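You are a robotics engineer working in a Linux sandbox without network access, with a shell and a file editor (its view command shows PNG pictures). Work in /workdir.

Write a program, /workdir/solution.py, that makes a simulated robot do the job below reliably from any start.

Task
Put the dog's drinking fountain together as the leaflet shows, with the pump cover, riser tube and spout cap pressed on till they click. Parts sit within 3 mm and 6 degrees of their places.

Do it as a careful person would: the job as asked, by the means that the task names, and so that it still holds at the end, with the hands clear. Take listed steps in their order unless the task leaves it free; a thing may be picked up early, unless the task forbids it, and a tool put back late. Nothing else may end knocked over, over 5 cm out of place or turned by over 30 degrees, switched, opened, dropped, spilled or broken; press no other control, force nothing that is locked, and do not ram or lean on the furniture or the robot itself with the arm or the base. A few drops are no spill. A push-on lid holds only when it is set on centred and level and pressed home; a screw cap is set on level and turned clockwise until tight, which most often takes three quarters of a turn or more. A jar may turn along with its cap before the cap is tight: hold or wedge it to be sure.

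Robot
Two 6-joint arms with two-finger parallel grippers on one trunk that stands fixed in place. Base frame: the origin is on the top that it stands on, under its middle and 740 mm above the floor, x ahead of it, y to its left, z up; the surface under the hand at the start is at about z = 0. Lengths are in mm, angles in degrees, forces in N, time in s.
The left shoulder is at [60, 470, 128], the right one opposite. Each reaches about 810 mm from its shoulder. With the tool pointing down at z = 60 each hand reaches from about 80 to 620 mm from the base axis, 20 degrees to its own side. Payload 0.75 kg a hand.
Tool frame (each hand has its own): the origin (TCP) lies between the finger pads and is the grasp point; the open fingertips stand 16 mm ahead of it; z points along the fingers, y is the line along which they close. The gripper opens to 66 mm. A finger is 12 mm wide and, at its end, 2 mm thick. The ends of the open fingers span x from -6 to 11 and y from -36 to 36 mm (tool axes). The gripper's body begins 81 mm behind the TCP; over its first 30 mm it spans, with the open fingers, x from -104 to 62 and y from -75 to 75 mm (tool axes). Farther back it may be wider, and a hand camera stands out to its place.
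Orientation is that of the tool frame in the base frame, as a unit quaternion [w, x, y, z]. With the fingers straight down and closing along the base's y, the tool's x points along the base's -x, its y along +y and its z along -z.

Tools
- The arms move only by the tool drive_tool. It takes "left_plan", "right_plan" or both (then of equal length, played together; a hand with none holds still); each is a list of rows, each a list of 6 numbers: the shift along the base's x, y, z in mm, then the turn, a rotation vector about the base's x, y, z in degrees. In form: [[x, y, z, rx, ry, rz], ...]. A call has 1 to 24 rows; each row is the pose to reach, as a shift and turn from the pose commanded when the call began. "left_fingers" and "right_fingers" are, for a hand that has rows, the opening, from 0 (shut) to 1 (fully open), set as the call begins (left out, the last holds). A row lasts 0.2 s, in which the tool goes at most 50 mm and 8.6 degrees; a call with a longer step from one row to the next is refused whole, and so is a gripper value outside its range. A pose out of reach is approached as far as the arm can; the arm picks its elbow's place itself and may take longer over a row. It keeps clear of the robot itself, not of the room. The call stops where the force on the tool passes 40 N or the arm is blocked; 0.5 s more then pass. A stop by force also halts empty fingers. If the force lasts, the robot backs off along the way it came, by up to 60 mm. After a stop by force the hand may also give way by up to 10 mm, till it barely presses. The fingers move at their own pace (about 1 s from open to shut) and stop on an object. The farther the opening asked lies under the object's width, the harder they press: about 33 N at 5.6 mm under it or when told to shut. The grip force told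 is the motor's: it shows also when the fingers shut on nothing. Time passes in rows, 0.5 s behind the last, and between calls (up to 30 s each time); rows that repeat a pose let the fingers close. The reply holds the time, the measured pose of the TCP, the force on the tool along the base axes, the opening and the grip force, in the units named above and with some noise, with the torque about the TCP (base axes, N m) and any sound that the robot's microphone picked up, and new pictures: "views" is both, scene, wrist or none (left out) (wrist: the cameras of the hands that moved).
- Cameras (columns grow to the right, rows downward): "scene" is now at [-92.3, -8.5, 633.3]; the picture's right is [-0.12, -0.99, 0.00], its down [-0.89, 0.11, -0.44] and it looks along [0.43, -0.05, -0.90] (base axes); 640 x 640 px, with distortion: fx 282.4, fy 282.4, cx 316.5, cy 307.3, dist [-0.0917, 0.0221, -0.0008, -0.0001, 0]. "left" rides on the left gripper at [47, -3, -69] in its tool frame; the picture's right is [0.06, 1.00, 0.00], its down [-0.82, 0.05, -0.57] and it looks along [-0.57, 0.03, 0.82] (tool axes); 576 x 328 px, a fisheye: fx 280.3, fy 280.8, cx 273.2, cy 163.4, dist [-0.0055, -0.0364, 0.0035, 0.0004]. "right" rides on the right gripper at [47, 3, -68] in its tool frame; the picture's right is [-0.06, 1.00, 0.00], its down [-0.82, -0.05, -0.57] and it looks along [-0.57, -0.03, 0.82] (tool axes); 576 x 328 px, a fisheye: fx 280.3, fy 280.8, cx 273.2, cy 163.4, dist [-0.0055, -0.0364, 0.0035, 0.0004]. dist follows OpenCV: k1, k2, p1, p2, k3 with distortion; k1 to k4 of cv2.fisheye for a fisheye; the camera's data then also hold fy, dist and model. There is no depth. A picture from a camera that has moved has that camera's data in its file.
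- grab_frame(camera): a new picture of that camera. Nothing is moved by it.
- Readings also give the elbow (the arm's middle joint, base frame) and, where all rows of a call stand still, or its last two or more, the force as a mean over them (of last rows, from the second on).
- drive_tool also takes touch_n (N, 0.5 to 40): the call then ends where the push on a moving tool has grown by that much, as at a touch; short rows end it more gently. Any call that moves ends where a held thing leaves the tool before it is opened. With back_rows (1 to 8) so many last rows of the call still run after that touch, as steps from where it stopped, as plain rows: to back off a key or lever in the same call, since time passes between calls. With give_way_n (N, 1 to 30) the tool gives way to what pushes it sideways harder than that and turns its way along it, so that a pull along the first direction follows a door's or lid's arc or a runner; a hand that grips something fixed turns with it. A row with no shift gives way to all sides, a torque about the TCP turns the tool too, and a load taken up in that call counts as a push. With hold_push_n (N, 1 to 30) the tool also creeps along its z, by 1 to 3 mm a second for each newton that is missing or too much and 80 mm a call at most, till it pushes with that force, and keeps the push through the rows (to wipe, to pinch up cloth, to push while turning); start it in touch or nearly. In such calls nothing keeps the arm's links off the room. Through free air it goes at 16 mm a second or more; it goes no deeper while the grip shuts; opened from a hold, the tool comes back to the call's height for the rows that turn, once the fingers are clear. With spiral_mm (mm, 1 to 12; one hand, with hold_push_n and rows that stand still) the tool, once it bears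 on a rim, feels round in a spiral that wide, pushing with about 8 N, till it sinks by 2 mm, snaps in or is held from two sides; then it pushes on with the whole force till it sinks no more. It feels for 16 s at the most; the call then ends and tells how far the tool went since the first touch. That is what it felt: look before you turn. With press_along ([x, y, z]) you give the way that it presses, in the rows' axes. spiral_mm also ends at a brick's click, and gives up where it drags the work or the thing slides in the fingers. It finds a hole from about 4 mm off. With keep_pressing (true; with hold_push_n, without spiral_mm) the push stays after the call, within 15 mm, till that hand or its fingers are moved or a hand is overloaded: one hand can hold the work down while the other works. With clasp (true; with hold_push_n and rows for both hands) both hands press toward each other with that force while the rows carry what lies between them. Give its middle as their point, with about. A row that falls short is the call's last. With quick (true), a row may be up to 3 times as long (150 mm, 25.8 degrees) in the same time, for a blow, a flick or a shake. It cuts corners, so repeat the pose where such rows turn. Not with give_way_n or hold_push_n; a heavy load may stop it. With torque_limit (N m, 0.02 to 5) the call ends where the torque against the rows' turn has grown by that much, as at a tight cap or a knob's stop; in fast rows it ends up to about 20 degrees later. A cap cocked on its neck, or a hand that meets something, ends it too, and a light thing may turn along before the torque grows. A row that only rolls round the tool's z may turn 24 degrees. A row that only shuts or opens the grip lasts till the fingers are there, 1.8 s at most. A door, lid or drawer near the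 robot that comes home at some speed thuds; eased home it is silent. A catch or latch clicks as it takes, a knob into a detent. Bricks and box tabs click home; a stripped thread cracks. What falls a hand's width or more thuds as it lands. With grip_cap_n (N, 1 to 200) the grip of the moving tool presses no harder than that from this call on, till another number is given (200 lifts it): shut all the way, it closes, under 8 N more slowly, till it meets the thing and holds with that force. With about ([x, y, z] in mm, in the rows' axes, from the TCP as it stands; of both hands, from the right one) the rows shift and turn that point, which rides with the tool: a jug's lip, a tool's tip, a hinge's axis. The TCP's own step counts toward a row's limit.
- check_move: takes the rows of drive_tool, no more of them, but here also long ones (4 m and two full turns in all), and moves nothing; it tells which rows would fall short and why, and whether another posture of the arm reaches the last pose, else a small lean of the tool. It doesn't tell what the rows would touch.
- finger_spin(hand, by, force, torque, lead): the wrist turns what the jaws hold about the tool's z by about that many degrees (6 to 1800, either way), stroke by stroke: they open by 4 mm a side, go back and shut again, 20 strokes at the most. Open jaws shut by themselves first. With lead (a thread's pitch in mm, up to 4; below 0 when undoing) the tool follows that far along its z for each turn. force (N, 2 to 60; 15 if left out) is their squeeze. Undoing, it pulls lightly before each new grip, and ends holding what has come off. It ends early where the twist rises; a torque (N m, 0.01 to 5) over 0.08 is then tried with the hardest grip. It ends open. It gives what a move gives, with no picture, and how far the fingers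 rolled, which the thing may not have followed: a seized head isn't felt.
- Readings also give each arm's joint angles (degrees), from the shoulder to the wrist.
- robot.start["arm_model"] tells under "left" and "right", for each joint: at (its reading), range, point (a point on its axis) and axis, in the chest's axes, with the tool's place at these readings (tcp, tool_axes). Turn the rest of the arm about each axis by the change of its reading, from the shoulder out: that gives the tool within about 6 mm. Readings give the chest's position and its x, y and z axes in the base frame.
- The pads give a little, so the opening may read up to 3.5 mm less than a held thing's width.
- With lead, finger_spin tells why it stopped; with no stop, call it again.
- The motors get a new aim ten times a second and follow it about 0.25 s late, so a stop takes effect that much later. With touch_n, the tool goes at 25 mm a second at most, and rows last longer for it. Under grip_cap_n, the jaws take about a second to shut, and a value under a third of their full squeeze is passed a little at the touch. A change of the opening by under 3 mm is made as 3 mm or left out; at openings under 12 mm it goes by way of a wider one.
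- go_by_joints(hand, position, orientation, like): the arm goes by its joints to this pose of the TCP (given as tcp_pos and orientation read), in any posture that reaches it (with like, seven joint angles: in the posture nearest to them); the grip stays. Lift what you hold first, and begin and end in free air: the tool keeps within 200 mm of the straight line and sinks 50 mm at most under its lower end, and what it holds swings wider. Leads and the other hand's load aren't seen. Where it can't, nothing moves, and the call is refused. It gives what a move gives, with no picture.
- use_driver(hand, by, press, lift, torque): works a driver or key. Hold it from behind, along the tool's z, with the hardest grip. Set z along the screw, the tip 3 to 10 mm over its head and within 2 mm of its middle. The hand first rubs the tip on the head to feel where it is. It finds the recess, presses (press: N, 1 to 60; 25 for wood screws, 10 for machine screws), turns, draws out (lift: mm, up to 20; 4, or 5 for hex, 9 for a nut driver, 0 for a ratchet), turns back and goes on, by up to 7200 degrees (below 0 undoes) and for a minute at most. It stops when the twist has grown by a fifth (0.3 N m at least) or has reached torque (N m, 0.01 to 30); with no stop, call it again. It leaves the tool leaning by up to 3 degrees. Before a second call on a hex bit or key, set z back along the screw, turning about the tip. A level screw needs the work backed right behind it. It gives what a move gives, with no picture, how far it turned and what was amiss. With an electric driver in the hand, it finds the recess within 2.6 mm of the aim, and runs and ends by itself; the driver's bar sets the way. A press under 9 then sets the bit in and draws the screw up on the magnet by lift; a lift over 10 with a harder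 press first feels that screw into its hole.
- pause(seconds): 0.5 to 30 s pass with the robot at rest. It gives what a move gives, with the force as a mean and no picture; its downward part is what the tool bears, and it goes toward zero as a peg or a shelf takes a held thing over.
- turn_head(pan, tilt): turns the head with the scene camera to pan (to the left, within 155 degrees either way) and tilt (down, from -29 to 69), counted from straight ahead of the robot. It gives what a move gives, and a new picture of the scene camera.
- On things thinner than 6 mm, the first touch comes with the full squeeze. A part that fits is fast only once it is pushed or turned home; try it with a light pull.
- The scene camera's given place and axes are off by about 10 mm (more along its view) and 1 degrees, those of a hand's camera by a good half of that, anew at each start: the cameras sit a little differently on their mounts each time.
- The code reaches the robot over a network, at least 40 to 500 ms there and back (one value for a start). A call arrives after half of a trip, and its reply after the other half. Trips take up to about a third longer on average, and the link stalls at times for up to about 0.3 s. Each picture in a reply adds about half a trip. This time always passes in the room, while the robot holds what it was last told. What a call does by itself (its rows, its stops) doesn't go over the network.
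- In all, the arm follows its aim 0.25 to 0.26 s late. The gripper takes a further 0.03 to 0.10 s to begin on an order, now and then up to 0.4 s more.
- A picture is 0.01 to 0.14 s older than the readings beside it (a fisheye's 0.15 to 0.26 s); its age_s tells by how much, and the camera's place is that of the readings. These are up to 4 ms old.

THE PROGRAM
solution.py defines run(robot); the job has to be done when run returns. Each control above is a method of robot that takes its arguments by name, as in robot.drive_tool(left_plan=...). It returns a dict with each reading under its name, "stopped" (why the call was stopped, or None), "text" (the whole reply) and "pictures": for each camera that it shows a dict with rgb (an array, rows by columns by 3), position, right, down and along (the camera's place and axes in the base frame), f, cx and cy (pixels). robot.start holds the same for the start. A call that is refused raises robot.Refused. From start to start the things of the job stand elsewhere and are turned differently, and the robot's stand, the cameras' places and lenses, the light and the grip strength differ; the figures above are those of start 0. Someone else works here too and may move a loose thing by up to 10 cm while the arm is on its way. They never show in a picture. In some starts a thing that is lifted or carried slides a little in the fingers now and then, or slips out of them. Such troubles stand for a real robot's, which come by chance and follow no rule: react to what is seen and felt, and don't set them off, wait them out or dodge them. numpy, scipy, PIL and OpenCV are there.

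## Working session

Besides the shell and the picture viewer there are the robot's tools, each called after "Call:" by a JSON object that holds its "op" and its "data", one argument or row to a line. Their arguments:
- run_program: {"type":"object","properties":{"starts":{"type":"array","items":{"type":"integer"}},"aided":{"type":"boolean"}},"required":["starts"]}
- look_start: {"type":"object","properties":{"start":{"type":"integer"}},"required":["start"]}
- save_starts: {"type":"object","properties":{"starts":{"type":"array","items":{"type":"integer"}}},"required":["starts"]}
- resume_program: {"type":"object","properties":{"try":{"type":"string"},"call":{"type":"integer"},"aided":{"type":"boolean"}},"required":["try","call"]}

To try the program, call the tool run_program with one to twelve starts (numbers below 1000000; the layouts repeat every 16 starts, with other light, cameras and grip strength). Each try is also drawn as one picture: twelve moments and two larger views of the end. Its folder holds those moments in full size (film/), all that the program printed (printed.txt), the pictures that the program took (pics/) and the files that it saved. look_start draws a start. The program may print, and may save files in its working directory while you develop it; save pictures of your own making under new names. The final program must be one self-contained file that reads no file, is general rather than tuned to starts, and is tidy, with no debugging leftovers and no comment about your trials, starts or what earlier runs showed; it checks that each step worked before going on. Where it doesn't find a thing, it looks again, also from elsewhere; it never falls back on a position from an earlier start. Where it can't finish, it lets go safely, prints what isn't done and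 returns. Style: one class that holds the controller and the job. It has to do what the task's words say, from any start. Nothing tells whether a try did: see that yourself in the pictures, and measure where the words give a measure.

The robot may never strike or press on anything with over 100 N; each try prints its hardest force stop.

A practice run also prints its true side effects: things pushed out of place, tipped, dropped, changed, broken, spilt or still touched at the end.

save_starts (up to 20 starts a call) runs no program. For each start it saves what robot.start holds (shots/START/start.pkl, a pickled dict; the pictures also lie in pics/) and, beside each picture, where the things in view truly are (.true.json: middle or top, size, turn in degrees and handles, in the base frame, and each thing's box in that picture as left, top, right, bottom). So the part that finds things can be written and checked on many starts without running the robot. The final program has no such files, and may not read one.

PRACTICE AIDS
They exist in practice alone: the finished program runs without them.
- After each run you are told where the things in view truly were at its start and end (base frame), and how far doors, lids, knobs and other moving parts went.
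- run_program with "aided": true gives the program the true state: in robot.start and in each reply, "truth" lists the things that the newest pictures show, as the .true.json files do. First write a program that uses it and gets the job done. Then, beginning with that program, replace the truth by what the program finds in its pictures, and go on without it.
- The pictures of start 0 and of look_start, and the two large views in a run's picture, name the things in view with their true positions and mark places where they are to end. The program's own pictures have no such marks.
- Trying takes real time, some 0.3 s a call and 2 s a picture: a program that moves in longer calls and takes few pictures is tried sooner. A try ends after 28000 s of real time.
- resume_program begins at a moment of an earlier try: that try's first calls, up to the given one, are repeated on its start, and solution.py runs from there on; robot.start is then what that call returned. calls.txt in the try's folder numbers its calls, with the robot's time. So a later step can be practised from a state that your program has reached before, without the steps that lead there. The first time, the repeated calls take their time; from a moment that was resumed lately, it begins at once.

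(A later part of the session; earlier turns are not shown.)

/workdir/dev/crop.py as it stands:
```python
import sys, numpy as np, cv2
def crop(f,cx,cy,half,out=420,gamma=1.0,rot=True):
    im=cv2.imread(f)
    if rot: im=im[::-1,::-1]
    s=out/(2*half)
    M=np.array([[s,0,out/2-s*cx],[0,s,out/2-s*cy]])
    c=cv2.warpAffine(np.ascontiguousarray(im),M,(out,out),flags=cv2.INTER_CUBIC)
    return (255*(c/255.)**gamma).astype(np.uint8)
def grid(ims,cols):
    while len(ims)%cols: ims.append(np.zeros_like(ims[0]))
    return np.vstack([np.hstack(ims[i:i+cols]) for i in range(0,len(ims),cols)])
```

```bash
cd /workdir && cat src/d_map.py; cat src/b_kin.py
```

```text
# ------------------------------------------------------------------------------ the job

CELL = 4.0
TABLE = np.stack(np.meshgrid(np.arange(-120, 780, CELL), np.arange(-720, 720, CELL), indexing="ij"), -1)
# Where the right hand looks at the table from: x, y, z, yaw, tilt.  The left hand mirrors it.
SURVEY = [(300, -300, 230, 60, 10), (430, -270, 230, 90, 0), (330, -240, 200, 100, -10),
          (140, -250, 220, 80, 0), (200, -300, 230, -10, 0), (260, -420, 230, 10, 0)]
PARKING = (250, -470, 220, 0, 0)
TILTS = np.array([0.0, 5, 10, 15, 20, 25, 30, 35, 42, 50, -5, -10, -15, -20, -30])
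RELAY_COST = 4.0


def lift_off(part):
    """How far above its grip the open hand is clear of a part and has a good view of it."""
    return max(part.height - part.grip_height + 18, 40)


def station(hand, x, y, z, yaw, tilt):
    side = 1 if hand == "right" else -1
    return np.array([x, side * y, z], float), facing(side * yaw, tilt)


def given_pose(picture):
    left, _, right = np.linalg.svd(np.c_[picture["right"], picture["down"], picture["along"]])
    return np.array(picture["position"], float), left @ right


def new_thing(part, position, seated=False):
    """A part at rest.  Its place is refined by every sighting until it is moved."""
    position = np.array(position, float)
    return SimpleNamespace(part=part, position=position, expected=position.copy(), seated=seated,
                           spread=np.array([40, 40, 2.0 if seated else 0.05]))


class FountainJob:
    """The controller and the job."""

    def __init__(self, robot):
        self.robot = robot
        self.reply, self.readings = robot.start, dict(robot.start)
        self.errors = {camera: np.zeros(20) for camera in HANDS + ("scene",)}
        self.mount = {hand: relative(self.read_pose(hand), given_pose(robot.start["pictures"][hand]))
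                      for hand in HANDS}
        self.command = {hand: self.joints(hand) for hand in HANDS}
        self.sag = {hand: np.zeros(6) for hand in HANDS}
        self.load, self.parked = dict.fromkeys(HANDS), dict.fromkeys(HANDS, False)
        self.things, self.sightings, self.leaflet = [], [], None

    # ---- readings and pictures

    def read_pose(self, hand):
        w, x, y, z = self.readings[hand + "_orientation"]
        return (np.array(self.readings[hand + "_tcp_pos"], float),
                Rotation.from_quat([x, y, z, w]).as_matrix())

    def joints(self, hand):
        return joints_for(hand, self.read_pose(hand))

    def tool(self, hand):
        return true_tool_pose(hand, self.joints(hand), self.errors[hand])

    def opening(self, hand):
        return self.readings[hand + "_opening"]

    def shot(self, camera, reply):
        """A reply's picture with all that is needed to place and search it."""
        lens = reply["pictures"][camera]
        shot = SimpleNamespace(camera=camera, lens=lens, rgb=lens["rgb"], tone=tone_of(lens["rgb"]))
        if camera == "scene":
            position, rotation = given_pose(lens)
            shot.state, shot.opening = np.r_[position, rotation.ravel()], None
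        else:
            shot.state, shot.opening = self.joints(camera), self.opening(camera)
        shot.open = open_view(lens, shot.rgb.shape, self.mount.get(camera), shot.opening)
        shot.colours = colours_of(shot.rgb, shot.open)
        return shot

    def camera_poses(self, camera, states, errors):
        if camera == "scene":
            given = states[..., :3], states[..., 3:].reshape(states.shape[:-1] + (3, 3))
            return compose(given, (errors[14:17], turn(errors[17:])))
        return compose(true_tool_pose(camera, states, errors), self.mount[camera])

    def eye(self, shot):
        return self.camera_poses(shot.camera, shot.state, self.errors[shot.camera])

    # ---- the map of the table

    def calibrate(self):
        """Fit the errors of arms and cameras, and the places of the things, to all sightings."""
        things = list({id(seen.thing): seen.thing for seen in self.sightings}.values())
        column = {id(thing): 60 + 3 * i for i, thing in enumerate(things)}
        spread = np.concatenate([ARM_SPREAD, ARM_SPREAD, HEAD_SPREAD] + [t.spread for t in things])
        for tolerance in (400, 100, 12, 12, 12):
            now = np.concatenate(list(self.errors.values()) + [t.position - t.expected for t in things])
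            normal, push = np.diag(spread ** -2), -now / spread ** 2
            for i, camera in enumerate(self.errors):
                group = [seen for seen in self.sightings if seen.camera == camera]
                for seen, miss, slopes in zip(group, *self.misses(camera, group)):
                    first = column[id(seen.thing)]
                    index = np.r_[20 * i:20 * i + 20, first:first + 3]
                    weighted = slopes.T / (1 + miss @ miss / tolerance)
                    normal[np.ix_(index, index)] += weighted @ slopes
                    push[index] -= weighted @ miss
            change = np.linalg.solve(normal, push)
            for camera, step in zip(self.errors, change[:60].reshape(3, 20)):
                self.errors[camera] = self.errors[camera] + step
            for thing, step in zip(things, change[60:].reshape(-1, 3)):
                thing.position = thing.position + step

    def misses(self, camera, group):
        """How far one camera's sightings lie from the map, in their spreads, and the slopes."""
        if not group:
            return [], []
        states, places, positions, rotations, roots, offsets = map(np.array, zip(
            *[(s.state, s.thing.position, *s.fit.pose, s.fit.root, s.fit.offset) for s in group]))

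        def miss(change):
            eyes, axes = self.camera_poses(camera, states, self.errors[camera] + change[:20])
            poses = np.einsum("nji,nj->ni", axes, places + change[20:] - eyes), axes.swapaxes(1, 2)
            return np.einsum("nij,nj->ni", roots, pose_change((positions, rotations), poses) - offsets)

        now = miss(np.zeros(23))
        return now, np.stack([(miss(1e-3 * step) - now) * 1e3 for step in np.eye(23)], -1)

    def screens(self, shot, ignoring=None):
        """The things that may hide others in a picture, posed in its camera's frame."""
        eye = self.eye(shot)
        poses = [(t.part, relative(eye, upright(t.position))) for t in self.things if t is not ignoring]
        load = self.load.get(shot.camera)
        if load is not None and load is not ignoring:
            poses.append((load.part, relative(self.mount[shot.camera], load.pose)))
        return poses

    def evidence(self, shots, part):
        """For each cell of the table, how much the pictures look as if the part stood there."""
        radius, bottom, top = part.core
        span = int((radius + 22) / CELL)
        distance = CELL * np.hypot(*np.mgrid[-span:span + 1, -span:span + 1])
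        kernels = [distance <= radius, (distance > radius + 10) & (distance <= radius + 22)]
        kernels = [(kernel / kernel.sum()).astype(np.float32) for kernel in kernels]
        coloured, visible = np.zeros((2,) + TABLE.shape[:2], np.float32)
        for shot in shots:
            position, rotation = self.eye(shot)
            for height in (bottom, top):
                cells = np.dstack([TABLE, np.full(TABLE.shape[:2], height)])
                pixels = project(shot.lens, ((cells - position) @ rotation).astype(np.float32))
                weight = sample(shot.open, pixels) * self.unscreened(position, cells, part)
                coloured += weight * (sample(shot.colours[part.colour], pixels) > 127)
                visible += weight
        core, ring = [cv2.filter2D(coloured, -1, kernel) / (cv2.filter2D(visible, -1, kernel) + 0.3)
                      for kernel in kernels]
        return (core - ring) * self.standing_room(TABLE, part, 0.6)

    def unscreened(self, eye, points, part):
        """Which points are not hidden behind the basin or the leaflet."""
        rays, clear = eye - points, np.ones(points.shape[:-1], bool)
        for basin in self.find_all(BASIN) if part is not BASIN else []:
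            offset = basin.position[:2] - points[..., :2]
            share = np.clip((offset * rays[..., :2]).sum(-1) / ((rays[..., :2] ** 2).sum(-1) + 1e-6),
                            0, (BASIN.height - points[..., 2]) / rays[..., 2])
            clear &= np.linalg.norm(offset - share[..., None] * rays[..., :2], axis=-1) > BASIN.radius
        if self.leaflet is not None:
            for share in np.linspace(0.0, 0.7, 8):
                clear &= self.leaflet_distance(points + share * rays) > 0
        return clear

    def leaflet_distance(self, points):
        x, y, z = np.moveaxis((points - self.leaflet[0]) @ self.leaflet[1], -1, 0)
        slope = np.radians(LEAFLET_LEAN)
        return np.maximum.reduce([z * np.sin(slope) - x * np.cos(slope), x - LEAFLET_DEPTH,
                                  np.abs(y) - LEAFLET_WIDTH / 2, z - LEAFLET_HEIGHT])

    def standing_room(self, places, part, share=1.0, margin=0.0):
        """At which places (x, y) the part would stand clear of everything that is known."""
        room = share * part.radius + margin
        free = (np.abs(places[..., 0] - 340) < 370) & (np.abs(places[..., 1]) < 540 + 0.6 * part.radius)
        discs = [column[:3] for column in COLUMNS]
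        discs += [(*t.position[:2], t.part.radius) for t in self.things]
        for x, y, radius in discs:
            free &= np.hypot(places[..., 0] - x, places[..., 1] - y) > radius + room
        if self.leaflet is not None:
            free &= self.leaflet_distance(np.insert(places, 2, 0, axis=-1)) > room
        return free

    def candidates(self, shots, part, count):
        """The likeliest places of a part on the table, with their evidence."""
        evidence, found = self.evidence(shots, part), []
        while len(found) < count and evidence.max() > 0.1:
            place = TABLE[np.unravel_index(evidence.argmax(), evidence.shape)]
            found.append((np.r_[place, 0.0], evidence.max()))
            evidence[np.linalg.norm(TABLE - place, axis=2) < part.radius + 20] = 0
        return found

    def sight(self, shot, thing, reach=5.0, doubt=0.7, guess=None):
        """Measure a thing in a picture, within reach of its place and doubt of being upright."""
        eye, screens = self.eye(shot), self.screens(shot, thing)
        pose = relative(eye, upright(thing.position if guess is None else guess))
        if visible_outline(shot, thing.part, pose, screens)[2] < 0.3:
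            return None
        pose = search_outline(shot, thing.part, pose, screens, reach)
        spread = np.diag([reach ** 2] * 3 + [doubt ** 2] * 2)
        spread[:3, :3] -= np.outer(eye[1][2], eye[1][2]) * max(reach ** 2 - (3 * doubt) ** 2, 0)
        fit = fit_outline(shot, thing.part, pose, screens, np.linalg.inv(spread),
                          (8, 6, 5, 4, 3, 2.5, 2, 2) if doubt > 2 else (4, 3, 2.5, 2, 2))
        if fit is None or fit.support < 0.5:
            return None
        return SimpleNamespace(camera=shot.camera, state=shot.state, thing=thing, fit=fit,
                               position=compose(eye, fit.pose)[0])

    def find_all(self, part):
        return [thing for thing in self.things if thing.part is part]

    def forget(self, thing):
        self.things = [other for other in self.things if other is not thing]

    def discover(self, shots, part):
        """Put the best supported place of a part on the map.  Tell whether there was one."""
        best = 0.0, None, []
        for place, evidence in self.candidates(shots, part, 4):
            thing = new_thing(part, place)
            seen = [s for s in (self.sight(shot, thing, 12.0) for shot in shots) if s]
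            if seen:
                thing.position = np.median([s.position for s in seen], 0) * [1, 1, 0]
                seen = [s for s in seen if np.linalg.norm(s.position - thing.position) < 6]
                merit = evidence * sum(s.fit.support - 0.4 for s in seen)
                best = max(best, (merit, thing, seen), key=lambda entry: entry[0])
        if best[1] is not None:
            self.things.append(best[1])
            self.sightings += best[2]
        return best[1] is not None

    def find_leaflet(self, shots):
        """Place the leaflet by its pale margin: roughly in the last picture, finely in all."""
        slope = np.array([np.tan(np.radians(LEAFLET_LEAN)), 0, 1])
        inside = [(0, y, 0) + 5 * slope for y in np.linspace(-200, 200, 21)]
        outside = [(-7, y, 0) for y in np.linspace(-200, 200, 21)]
        for side in (-1, 1):
            for height in np.linspace(10, 130, 8):
                inside.append((0, side * (LEAFLET_WIDTH / 2 - 5), 0) + height * slope)
                outside.append((0, side * (LEAFLET_WIDTH / 2 + 7), 0) + height * slope)
        middle = np.array([540.0, 0, 0])
        for group, reach, step in ((shots[-1:], (160, 400), 4), (shots, (20, 20), 2)):
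            shifts = np.meshgrid(*[np.arange(-r, r + 1, step) for r in reach], [0])
            places, best = middle + np.stack(shifts, -1).reshape(-1, 1, 3), -np.inf
            for yaw in np.arange(-12, 13, step / 2):
                merit, points = 0, places + np.vstack([inside, outside]) @ spin(2, yaw).T
                for shot in group:
                    position, rotation = self.eye(shot)
                    pixels = project(shot.lens, (points - position) @ rotation)
                    pale, dark = np.split(sample(shot.tone[..., 2].copy(), pixels), 2, 1)
                    shown = np.multiply(*np.split(sample(shot.open, pixels), 2, 1))
                    merit = merit + (np.clip(pale - dark, -30, 60) * shown).sum(1)
                if merit.max() > best:
                    best, middle = merit.max(), places[merit.argmax(), 0]
                    self.leaflet = middle, spin(2, yaw)

    def build_map(self, shots):
        """Calibrate on the big parts, each picture searched by itself; then find the rest."""
        for hand in HANDS:
            own = [shot for shot in shots if shot.camera == hand]
            self.mount[hand] = fit_mount(own[0].lens, np.mean([shot.tone for shot in own], 0),
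                                         self.mount[hand], own[-1].opening)
            for shot in own:
                shot.open = open_view(shot.lens, shot.rgb.shape, self.mount[hand], shot.opening)
        for part in (BASIN, TRAY, LID):
            for place, _ in self.candidates(shots, part, 1):
                self.things.append(new_thing(part, place))
        for reach, doubt in ((45.0, 4.0), (20.0, 2.1), (6.0, 1.0)):
            seen = (self.sight(shot, thing, reach, doubt) for shot in shots for thing in self.things)
            self.sightings = [s for s in seen if s]
            self.calibrate()
        self.find_leaflet(shots)
        for part in (CAP, IMPELLER, FOAM, FILTER, FILTER, RISER, COVER, PUMP):
            self.discover(shots, part)
        self.calibrate()

# ------------------------------------------------------------------- poses and the arms

HANDS = ("left", "right")
SHOULDER = {"left": np.array([60.0, 470.0, 128.0]), "right": np.array([60.0, -470.0, 128.0])}
UPPER_ARM, FOREARM, HAND, ELBOW_KINK = 305.9, 300.0, 200.0, 11.3
JOINT_RANGE = np.array([(-160, -98, 34, -100, 12, -166), (160, 66, 170, 100, 122, 166)])
# Friction lets each joint trail its command by about PLAY; STIFFNESS is in N m a degree.
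PLAY = np.array([0.15, 0.9, 0.75, 0.1, 0.3, 0.1])
STIFFNESS = np.array([0.75, 3.4, 2.9, 0.18, 0.65, 0.18])
UP = np.array([0.0, 0.0, 1.0])
# Spread of an arm's errors: joint zeros, sag under gravity, base shift and lean, tool offset.
ARM_SPREAD = np.array([2.5] * 6 + [1.0] * 3 + [8.0] * 3 + [0.5] * 2 + [1.5] * 3 + [0.5] * 3)
HEAD_SPREAD = np.array([1e-3] * 14 + [10.0, 10.0, 20.0] + [1.2] * 3)


def turn(vector):
    """The matrix of a rotation vector."""
    return Rotation.from_rotvec(vector, degrees=True).as_matrix()


def turn_between(start, end):
    """The rotation vector that takes one orientation to another."""
    return Rotation.from_matrix(end @ start.T).as_rotvec(degrees=True)


def spin(axis, angles):
    """Rotation matrices about the x (0), y (1) or z (2) axis."""
    angles = np.radians(angles)
    i, j = (axis + 1) % 3, (axis + 2) % 3
    out = np.zeros(np.shape(angles) + (3, 3))
    out[..., axis, axis] = 1
    out[..., i, i] = out[..., j, j] = np.cos(angles)
    out[..., j, i] = np.sin(angles)
    out[..., i, j] = -np.sin(angles)
    return out


def unit(vectors):
    return vectors / (np.linalg.norm(vectors, axis=-1, keepdims=True) + 1e-12)


def compose(outer, inner):
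    return outer[0] + outer[1] @ inner[0], outer[1] @ inner[1]


def relative(frame, pose):
    return frame[1].T @ (pose[0] - frame[0]), frame[1].T @ pose[1]


def upright(position):
    return np.array(position, float), np.eye(3)


def raised(pose, height):
    return pose[0] + height * UP, pose[1]


def lean(pose):
    """The angle between a pose's z axis and the vertical."""
    return np.degrees(np.arccos(np.clip(pose[1][2, 2], -1, 1)))


def facing(yaw, tilt):
    """Fingers down, the camera looking towards yaw, the fingertips leaning that way by tilt."""
    return spin(2, yaw) @ spin(1, np.negative(tilt)) @ np.diag([-1.0, 1.0, -1.0])


def bearing(hand, position):
    offset = position - SHOULDER[hand]
    return np.degrees(np.arctan2(offset[..., 1], offset[..., 0]))


def joints_for(hand, pose):
    """The joint angles (..., 6) that give tool poses, with the arm stretched if too far."""
    position, rotation = pose
    x, y, z = np.moveaxis(position - HAND * rotation[..., 2] - SHOULDER[hand], -1, 0)
    cosine = (x * x + y * y + z * z - UPPER_ARM ** 2 - FOREARM ** 2) / (2 * UPPER_ARM * FOREARM)
    bend = np.arccos(np.clip(cosine, -1, 1))
    rise = (np.arctan2(z, np.hypot(x, y))
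            + np.arctan2(FOREARM * np.sin(bend), UPPER_ARM + FOREARM * np.cos(bend)))
    waist, bend, rise = np.degrees([np.arctan2(y, x), bend, rise])
    rest = (spin(2, waist) @ spin(1, bend - rise)).swapaxes(-1, -2) @ (rotation[..., ::-1] * [1, 1, -1])
    wrist = np.degrees([np.arctan2(rest[..., 1, 0], -rest[..., 2, 0]),
                        np.arccos(np.clip(rest[..., 0, 0], -1, 1)),
                        np.arctan2(rest[..., 0, 1], rest[..., 0, 2])])
    return np.stack([waist, 90 - rise - ELBOW_KINK, bend + ELBOW_KINK, *wrist], -1)


def within_range(joints):
    return ((joints > JOINT_RANGE[0]) & (joints < JOINT_RANGE[1])).all(-1)


def tool_pose(hand, joints):
    """The tool poses that joint angles (..., 6) give."""
    frame = spin(2, joints[..., 0]) @ spin(1, joints[..., 1] + ELBOW_KINK - 90)
    position = SHOULDER[hand] + UPPER_ARM * frame[..., 0]
    frame = frame @ spin(1, joints[..., 2] - ELBOW_KINK)
    position = position + FOREARM * frame[..., 0]
    frame = frame @ spin(0, joints[..., 3]) @ spin(1, joints[..., 4]) @ spin(0, joints[..., 5])
    return position + HAND * frame[..., 0], frame[..., ::-1] * [-1, 1, 1]


def true_tool_pose(hand, joints, errors):
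    """Where the fingers truly are at these joint readings, given the arm's errors."""
    upper = joints[..., 1] + ELBOW_KINK - 90
    fore = joints[..., 1] + joints[..., 2] - 90
    upper, fore, tool = np.cos(np.radians([upper, fore, fore + joints[..., 4]]))
    joints = joints + errors[:6]
    joints[..., 1] += errors[6] * (0.6 * upper + 0.35 * fore + 0.08 * tool)
    joints[..., 2] += errors[7] * (0.8 * fore + 0.2 * tool)
    joints[..., 4] += errors[8] * tool
    position, rotation = tool_pose(hand, joints)
    foot, stand = SHOULDER[hand] * [1, 1, 0], spin(0, errors[12]) @ spin(1, errors[13])
    pose = (position - foot) @ stand.T + foot + errors[9:12], stand @ rotation
    return compose(pose, (errors[14:17], turn(errors[17:])))


def hand_points(opening):
    """Points on the gripper's side that faces the table, in the tool frame."""
    points = [(x, y, -81) for x in (-30, 0, 35) for y in np.linspace(-75, 75, 9)]
    points += [(x, y, z) for x in (-55, -80, -104) for y in (-30, 0, 30) for z in (-81, -130)]
    points += [(x, y, -60) for x in (45, 62) for y in (-22, 0, 22)]
    points += [(x, y, -115) for x in (-30, 35) for y in (-75, 75)] + [(62, 0, -110)]
    points += [(45 * np.cos(a), 45 * np.sin(a), z) for a in np.arange(8) * np.pi / 4
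               for z in (-160, -225)]
    for tip, root in ((FINGER[1], FINGER[0]), (FINGER[3] + [0, 3, 0], FINGER[4] + [0, 12, 0])):
        edge = tip + np.outer(np.linspace(0, 1.5, 7), root - tip) + [0, opening / 2, 0]
        points += [*edge, *(edge * [1, -1, 1])]
    return np.array(points, float)


def grip_pose(part, place, yaw, tilt):
    """The tool poses that hold an upright part at this place."""
    rotation = facing(yaw, tilt)
    slant = np.radians(tilt)
    height = part.grip_height + 3 * np.cos(slant) + 4.7 * np.abs(np.sin(slant))
    return place + np.multiply.outer(height, UP) - rotation @ np.array([2.5, 0, 13]), rotation
```

```bash
cd /workdir && cat src/c_vision.py; cat dev/lab.py; cat dev/mont.py
```

```text
# ----------------------------------------------------------------------------- pictures

# Corners of a shut finger in the tool frame: the near edge's root and tip, the tip's
# inner corners, the far edge's root; then further points of its bulk.
FINGER = np.array([(16.8, 22.1, -30), (7.2, 3.1, 16), (7.2, -0.14, 16), (-2.15, -0.14, 16),
                   (-19.1, 4.6, -30), (-36, 6, -70), (20, 36, -42), (22, 46, -58)])


def project(lens, points):
    """The pixels of points given in the camera's frame."""
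    x, y, z = np.moveaxis(points, -1, 0)
    k = lens["dist"]
    if lens["model"] == "fisheye":
        radius = np.hypot(x, y) + 1e-9
        angle = np.minimum(np.arctan2(radius, z), 1.45)
        a2 = angle * angle
        gain = angle * (1 + a2 * (k[0] + a2 * (k[1] + a2 * (k[2] + a2 * k[3])))) / radius
        x, y = x * gain, y * gain
    else:
        z = np.maximum(z, 0.5 * np.hypot(x, y) + 1e-9)
        x, y = x / z, y / z
        r2 = x * x + y * y
        gain = 1 + r2 * (k[0] + r2 * (k[1] + r2 * k[4]))
        x, y = (x * gain + 2 * k[2] * x * y + k[3] * (r2 + 2 * x * x),
                y * gain + 2 * k[3] * x * y + k[2] * (r2 + 2 * y * y))
    return np.stack([lens["f"] * x + lens["cx"], lens["fy"] * y + lens["cy"]], -1)


def sample(image, pixels):
    """The values of an image at pixels (..., 2); zero outside it."""
    grid = pixels.reshape(-1, pixels.shape[-2], 2).astype(np.float32)
    values = cv2.remap(image, grid, None, cv2.INTER_LINEAR)
    return values.reshape(pixels.shape[:-1] + image.shape[2:])


def tone_of(rgb):
    """A picture smoothed and with its shadows lifted, for finding edges."""
    return cv2.GaussianBlur(16 * np.sqrt(rgb.astype(np.float32) + 4), (0, 0), 0.8)


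def colours_of(rgb, view):
    """A mask for each colour of the kit; greys are judged against the wood near them."""
    smooth = cv2.GaussianBlur(rgb.astype(np.float32), (0, 0), 0.9)
    warm = np.log((smooth[..., 0] + 8) / (smooth[..., 1] + 8))
    cool = np.log((smooth[..., 2] + 8) / (smooth[..., 1] + 8))
    light = smooth.max(2)
    wood = (view > 0) & (warm > 0.08) & (warm < 0.33) & (cool < -0.16) & (cool > -0.45)
    usual = np.median(light[wood if wood.sum() > 500 else view > 0])
    nearby = [cv2.blur((values * wood).astype(np.float32), (61, 61)) for values in (light, 1)]
    light = light / ((nearby[0] + 0.08 * usual) / (nearby[1] + 0.08))
    plain = (np.abs(warm + 0.04) < 0.17) & (np.abs(cool - 0.04) < 0.17) & (cool - warm > -0.17)
    masks = {"blue": (warm < -0.25) & (cool > 0.12),
             "green": (warm < -0.13) & (warm + cool < -0.3) & (cool < -0.08),
             "yellow": (cool < -0.48) & (warm > -0.08) & (warm < 0.3),
             "red": (warm > 0.5) & (cool > -0.33),
             "orange": (warm > 0.36) & (cool < -0.48),
             "white": plain & (light > 1.25),
             "grey": plain & (light > 0.42) & (light < 2.0),
             "black": plain & (light < 0.6)}
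    return {name: 255 * mask.astype(np.uint8) for name, mask in masks.items()}


def normals_at(lens, points, tangents):
    """The pixels of points on curves, and the curves' normals in the picture."""
    pixels = project(lens, points)
    along = unit(project(lens, points + 0.1 * tangents) - pixels)
    return pixels, along[:, ::-1] * [-1, 1]


def nearest_edges(tone, pixels, normals, reach, rising=False):
    """How far along its normal each pixel's most likely edge lies, and how strong it is."""
    steps = np.arange(-reach - 1, reach + 1.01, 0.5)
    line = pixels[:, None] + normals[:, None] * steps[:, None]
    side = (normals[:, ::-1] * [-1.5, 1.5])[:, None]
    values = sum(sample(tone, line + k * side) for k in (-1, 0, 1)) / 3
    change = values[:, 3:-1] - values[:, 1:-3]
    slope = np.maximum(change.sum(2), 0) / 1.7 if rising else np.linalg.norm(change, axis=2)
    steps = steps[3:-3]
    before, here, after = slope[:, :-2], slope[:, 1:-1], slope[:, 2:]
    peak = (here >= before) & (here > after) & (here > 3)
    merit = peak * np.sqrt(here) * np.exp(-0.5 * (steps / (0.6 * reach)) ** 2)
    best = np.arange(len(pixels)), merit.argmax(1)
    bend = np.minimum(before[best] - 2 * here[best] + after[best], -1e-6)
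    offset = steps[best[1]] + np.clip(0.25 * (before[best] - after[best]) / bend, -0.5, 0.5)
    return offset, here[best] * peak[best]


def finger_edges(opening):
    """Points and tangents of the outline of both fingers, in the tool frame."""
    points, tangents = [], []
    for side in (1, -1):
        corners = (FINGER + [0, opening / 2, 0]) * [1, side, 1]
        for i, shares in ((0, np.linspace(0.1, 0.97, 30)), (2, np.linspace(0.2, 0.8, 8)),
                          (3, np.linspace(0.04, 0.8, 30))):
            edge = corners[i + 1] - corners[i]
            points.append(corners[i] + shares[:, None] * edge)
            tangents.append(np.tile(side * unit(edge), (len(shares), 1)))
    return np.vstack(points), np.vstack(tangents)


def fit_mount(lens, tone, mount, opening):
    """Where a hand's camera sits on the tool, from the outline of the dark fingers."""
    points, tangents = finger_edges(opening)

    def seen_from(change):
        position, rotation = compose(mount, (change[:3], turn(change[3:])))
        return normals_at(lens, (points - position) @ rotation, tangents @ rotation)

    across = np.stack(np.meshgrid(*[np.arange(-12.0, 12.1)] * 2, [0.0]), -1).reshape(-1, 1, 3)
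    normals, grey, best = seen_from(np.zeros(6))[1], tone.max(2), (-np.inf, None)
    for depth in range(-24, 25, 3):
        shifts = across + [0, 0, depth]
        pixels = project(lens, (points - mount[0]) @ mount[1] - shifts)
        contrast = sample(grey, pixels + 4 * normals) - sample(grey, pixels - 4 * normals)
        merit = np.clip(contrast, -40, 40).mean(1)
        if merit.max() > best[0]:
            best = merit.max(), shifts[merit.argmax(), 0]
    change, spread = np.r_[best[1], 0, 0, 0], np.array([4, 4, 8, 0.5, 0.5, 0.5])
    for reach in (8, 6, 4, 3, 2, 2, 2):
        pixels, normals = seen_from(change)
        offset, strength = nearest_edges(tone, pixels, normals, reach, rising=True)
        slopes = np.stack([((seen_from(change + 0.01 * step)[0] - pixels) * normals).sum(1) * 100
                           for step in np.eye(6)], 1)
        weight = 2 * np.minimum(strength / 10, 1) / (1 + (3 * offset / reach) ** 2)
        change = change + np.linalg.solve((slopes.T * weight) @ slopes + np.diag(spread ** -2),
                                          (slopes.T * weight) @ offset - change / spread ** 2)
    return compose(mount, (change[:3], turn(change[3:])))


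def open_view(lens, shape, mount, opening):
    """A mask of the pixels that show the room: inside the lens and clear of the fingers."""
    mask = np.zeros(shape[:2], np.uint8)
    if mount is None:
        mask[4:-4, 4:-4] = 1
        return mask
    cv2.circle(mask, (shape[1] // 2, shape[0] // 2), round(0.475 * shape[1]), 1, -1)
    for side in (1, -1):
        corners = ((FINGER + [0, opening / 2, 0]) * [1, side, 1] - mount[0]) @ mount[1]
        flat = corners[:, :2] / np.maximum(corners[:, 2:], 5)
        hull = cv2.convexHull(flat.astype(np.float32))[:, 0]
        ring = np.vstack([np.linspace(a, b, 24) for a, b in zip(hull, np.roll(hull, -1, 0))])
        cv2.fillPoly(mask, [project(lens, np.c_[ring, np.ones(len(ring))]).round().astype(int)], 0)
    return cv2.erode(mask, np.ones((7, 7), np.uint8), borderValue=0)


def hidden(profile, points, eye):
    """Which points a solid of revolution hides from an eye; all in the solid's frame."""
    rays = eye - points
    rise = np.where(np.abs(rays[:, 2:]) < 1e-3, 1e-3, rays[:, 2:])
    r0, z0 = profile.T
    dr, dz = (np.roll(profile, -1, 0) - profile).T
    t0, t1 = (z0 - points[:, 2:]) / rise, dz / rise
    x0, y0 = points[:, :1] + t0 * rays[:, :1], points[:, 1:2] + t0 * rays[:, 1:2]
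    x1, y1 = t1 * rays[:, :1], t1 * rays[:, 1:2]
    a, b, c = x1 * x1 + y1 * y1 - dr * dr, x0 * x1 + y0 * y1 - r0 * dr, x0 * x0 + y0 * y0 - r0 * r0
    a = np.where(np.abs(a) < 1e-9, 1e-9, a)
    square = b * b - a * c
    share = (-b + np.sqrt(np.maximum(square, 0)) * [[[1]], [[-1]]]) / a
    t = t0 + share * t1
    clear = 0.6 / np.linalg.norm(rays, axis=1, keepdims=True)
    return ((square > 0) & (share >= 0) & (share <= 1) & (t > clear) & (t < 1)).any((0, 2))


def outline(part, eye):
    """Points and tangents of the creases and silhouettes that an eye sees, in the part's frame."""
    profile, towards = part.profile, np.arctan2(eye[1], eye[0])
    spacing = max(np.linalg.norm(eye) / 110, part.radius / 30)
    points, tangents = [], []
    for radius, height in profile[part.creases]:
        count = max(12, int(2 * np.pi * radius / spacing))
        angles = towards + np.arange(count) * 2 * np.pi / count
        cos, sin = np.cos(angles), np.sin(angles)
        points.append(np.c_[radius * cos, radius * sin, np.full(count, height)])
        tangents.append(np.c_[-sin, cos, np.zeros(count)])
    for start, (dr, dz) in zip(profile, np.roll(profile, -1, 0) - profile):
        if dz < 3.5:
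            continue
        cosine = (start[0] - dr / dz * (start[1] - eye[2])) / (np.hypot(eye[0], eye[1]) + 1e-6)
        if abs(cosine) < 0.98:
            count = max(2, int(dz / spacing))
            radius, height = (start + np.outer((np.arange(count) + 0.5) / count, (dr, dz))).T
            for angle in towards + np.arccos(cosine) * np.array([1, -1]):
                cos, sin = np.cos(angle), np.sin(angle)
                points.append(np.c_[radius * cos, radius * sin, height])
                tangents.append(np.tile(unit(np.array([dr * cos, dr * sin, dz])), (count, 1)))
    points, tangents = np.vstack(points), np.vstack(tangents)
    seen = ~hidden(profile, points, eye)
    return points[seen], tangents[seen]


def in_view(shot, points, screens):
    """Which points (camera frame) a picture shows, past the (part, pose) pairs in screens."""
    seen = sample(shot.open, project(shot.lens, points)) > 0
    for part, (position, rotation) in screens:
        if seen.any():
            seen[seen] = ~hidden(part.profile, (points[seen] - position) @ rotation,
                                 -position @ rotation)
    return seen


def visible_outline(shot, part, pose, screens):
    """The outline that a picture shows (camera frame), and its share of the whole outline."""
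    position, rotation = pose
    points, tangents = outline(part, -position @ rotation)
    points, tangents = points @ rotation.T + position, tangents @ rotation.T
    seen = in_view(shot, points, screens)
    return points[seen], tangents[seen], seen.mean()


def search_outline(shot, part, pose, screens, reach):
    """The pose, shifted across the view by up to reach, at which the outline meets most edges."""
    middle = pose[0] + pose[1][:, 2] * part.height / 2
    distance = np.linalg.norm(middle)
    across = unit(np.cross(middle, [0, 1, 0]))
    axes = np.array([across, np.cross(unit(middle), across), unit(middle)])
    step = max(1.3 * distance / shot.lens["f"], reach / 14)
    steps = np.arange(-round(reach / step), round(reach / step) + 1) * step
    depth_step = step * distance / max(part.radius, part.height / 2)
    depths = np.arange(-int(reach / depth_step), int(reach / depth_step) + 1) * depth_step
    shifts = np.stack(np.meshgrid(steps, steps, depths), -1).reshape(-1, 3) @ axes
    points, tangents, _ = visible_outline(shot, part, pose, screens)
    if len(points) < 12:
        return pose
    pick = slice(None, None, len(points) // 120 + 1)
    points, normals = points[pick], normals_at(shot.lens, points[pick], tangents[pick])[1]
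    pixels = project(shot.lens, (points + shifts[:, None]).astype(np.float32))
    width = max(1.0, 0.7 * step * shot.lens["f"] / distance) * normals
    tone = tone_for(shot, part, pose)
    contrast = np.linalg.norm(sample(tone, pixels + width) - sample(tone, pixels - width), axis=2)
    merit = (np.sqrt(np.minimum(contrast, 60)) * sample(shot.open, pixels)).mean(1)
    merit *= 1 - 0.1 * np.minimum((shifts ** 2).sum(1) / reach ** 2, 2)
    return pose[0] + shifts[merit.argmax()], pose[1]


def tone_for(shot, part, pose):
    """The picture in which to look for a part's edges; the impeller's vanes are filled in."""
    if part is not IMPELLER:
        return shot.tone
    head = pose[0] + 25 * pose[1][:, 2]
    size = 26 * shot.lens["f"] / np.linalg.norm(head)
    red = np.argwhere(shot.colours["red"] > 0)[:, ::-1]
    red = red[np.linalg.norm(red - project(shot.lens, head), axis=1) < size]
    if len(red) < 20:
        return shot.tone
    rgb = shot.rgb.copy()
    cv2.fillConvexPoly(rgb, cv2.convexHull(red.astype(np.int32)), (190, 20, 20))
    return tone_of(rgb)


def pose_change(start, end):
    """From one pose of a round part to another: the shift, and the lean about start's x and y."""
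    axis = np.einsum("...ij,...i->...j", start[1], end[1][..., 2])
    return np.concatenate([end[0] - start[0], np.degrees(axis[..., 1::-1] * [-1, 1])], -1)


def fit_outline(shot, part, pose, screens, trust, reaches=(5, 4, 3, 2.5, 2, 2)):
    """Fit a part's outline to a picture's edges, from a pose in the camera's frame.

    trust is the inverse covariance (5 x 5) of that pose.  The result holds the fitted pose,
    how well the edges bear it out, and what the edges alone say (offset, root).
    """
    guess, tone = pose, tone_for(shot, part, pose)
    for reach in reaches:
        points, tangents, share = visible_outline(shot, part, pose, screens)
        if len(points) < 12:
            return None
        pixels, normals = normals_at(shot.lens, points, tangents)
        offset, strength = nearest_edges(tone, pixels, normals, reach)
        moves = [np.broadcast_to(axis, points.shape) for axis in np.eye(3)]
        moves += [np.radians(np.cross(pose[1][:, i], points - pose[0])) for i in (0, 1)]
        slopes = ((project(shot.lens, points + 0.01 * np.array(moves)) - pixels) * normals).sum(2).T * 100
        change, pull = np.zeros(5), trust @ pose_change(pose, guess)
        for scale in (reach / 2, reach / 3, reach / 4):
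            miss = offset - slopes @ change
            weight = 2 * np.minimum(strength / 12, 1) ** 2 / (1 + (miss / scale) ** 2)
            normal, push = (slopes.T * weight) @ slopes, (slopes.T * weight) @ offset
            change = np.linalg.solve(normal + trust, push + pull)
        pose = pose[0] + change[:3], pose[1] @ turn([change[3], change[4], 0])
    distance = np.linalg.norm(pose[0])
    pixel, ray = distance / shot.lens["f"], unit(pose[0])
    bias = np.diag([(0.3 * pixel) ** 2] * 3 + [0.15 ** 2 + (15 * pixel / part.radius) ** 2] * 2)
    bias[:3, :3] += np.outer(ray, ray) * (distance * (0.1 + 0.3 * pixel) / part.radius) ** 2
    normal = normal + 1e-4 * np.eye(5)
    root = np.linalg.inv(np.linalg.cholesky(np.linalg.inv(normal) + bias))
    support = np.mean((np.abs(offset - slopes @ change) < 1) & (strength > 4))
    return SimpleNamespace(pose=pose, support=support, share=share, root=root,
                           offset=np.linalg.solve(normal, push) - change)


import sys,glob,pickle,json,time; sys.path.insert(0,'/workdir/dev')
import numpy as np
np.set_printoptions(suppress=True,precision=2,linewidth=200)
from crop import grid
for f in ('a_kit','b_kin','c_vision'): exec(open(f'/workdir/src/{f}.py').read())
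KN={'fountain basin':BASIN,'fountain pump':PUMP,'pump impeller':IMPELLER,'pump cover':COVER,'foam sleeve':FOAM,'riser tube':RISER,'filter tray':TRAY,'carbon filter':FILTER,'steel lid':LID,'spout cap':CAP}
def q2R(q): return Rotation.from_quat([q[1],q[2],q[3],q[0]]).as_matrix()
def load(s): return pickle.load(open(glob.glob(f'/workdir/runs/*_start{s}/log.pkl')[0],'rb'))
def truth_of(L):
    T={}
    for t,r in L:
        for x in r.get('truth') or []: T[(x['name'],round(x['centre'][0]),round(x['centre'][1]))]=x
    return [(KN[n],np.array([x['centre'][0],x['centre'][1],0.])) for (n,_,_),x in T.items() if n in KN],[x for x in T.values() if x['name']=='leaflet']
def given(d):
    U,_,V=np.linalg.svd(np.c_[d['right'],d['down'],d['along']]); return np.array(d['position'],float),U@V
def dots(im,uv,col,s=1,off=(0,0),r=8):
    for u in uv: cv2.circle(im,(int(round((u[0]-off[0]+.5)*s*8-4)),int(round((u[1]-off[1]+.5)*s*8-4))),r,col,-1,cv2.LINE_AA,3)
def bgr(rgb,g=.7): return (255*(rgb[...,::-1]/255.)**g).astype(np.uint8)
def plot(series,title='',size=(260,220),line=True):
    w,h=size; im=np.full((h,w,3),255,np.uint8); X=np.concatenate([s[0] for s in series]); Y=np.concatenate([s[1] for s in series])
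    f=lambda x,y:np.c_[8+(np.array(x)-X.min())/(np.ptp(X)+1e-9)*(w-16),h-8-(np.array(y)-Y.min())/(np.ptp(Y)+1e-9)*(h-36)]
    cv2.polylines(im,[f([X.min(),X.max()],[0,0]).clip(-5,999).astype(int)],False,(200,200,200))
    for (x,y),c in zip(series,((200,0,0),(0,0,220),(0,150,0),(0,0,0))):
        if line: cv2.polylines(im,[f(x,y).round().astype(int)],False,c,1,cv2.LINE_AA)
        dots(im,f(x,y),c,r=10)
    cv2.putText(im,f'{title} y {Y.min():.2f}..{Y.max():.2f}',(3,11),0,.38,(0,0,0)); cv2.putText(im,f'x {X.min():.2f}..{X.max():.2f}',(3,24),0,.38,(0,0,0)); cv2.rectangle(im,(0,0),(w-1,h-1),(0,0,0)); return im
def jac(h,q):
    p,R=tool_pose(h,q); return np.array([np.r_[(tool_pose(h,q+1e-3*e)[0]-p)/1000,np.radians(turn_between(R,tool_pose(h,q+1e-3*e)[1]))]/np.radians(1e-3) for e in np.eye(6)]).T
import sys,glob
from PIL import Image, ImageDraw
def mont(files,out,cols=3,scale=1,rot=0):
    ims=[Image.open(f).convert('RGB').rotate(rot) for f in files]
    w=max(i.width for i in ims);h=max(i.height for i in ims)
    w=int(w*scale);h=int(h*scale)
    M=Image.new('RGB',(w*cols,h*((len(ims)+cols-1)//cols)))
    for k,(i,f) in enumerate(zip(ims,files)):
        i=i.resize((int(i.width*scale),int(i.height*scale)),Image.LANCZOS)
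        ImageDraw.Draw(i).text((3,3),f.split('/')[-1],fill=(255,255,0))
        M.paste(i,(w*(k%cols),h*(k//cols)))
    M.save(out)
if __name__=='__main__':
    mont(sys.argv[5:],sys.argv[1],int(sys.argv[2]),float(sys.argv[3]),int(sys.argv[4]))
```

```bash
cd /workdir && P=runs/010_start8/pics; python3 dev/mont.py pics/a.png 2 1.3 180 $P/223_left.png $P/226_left.png $P/230_left.png $P/242_left.png $P/247_left.png $P/251_left.png
```

```text
(no output)
```

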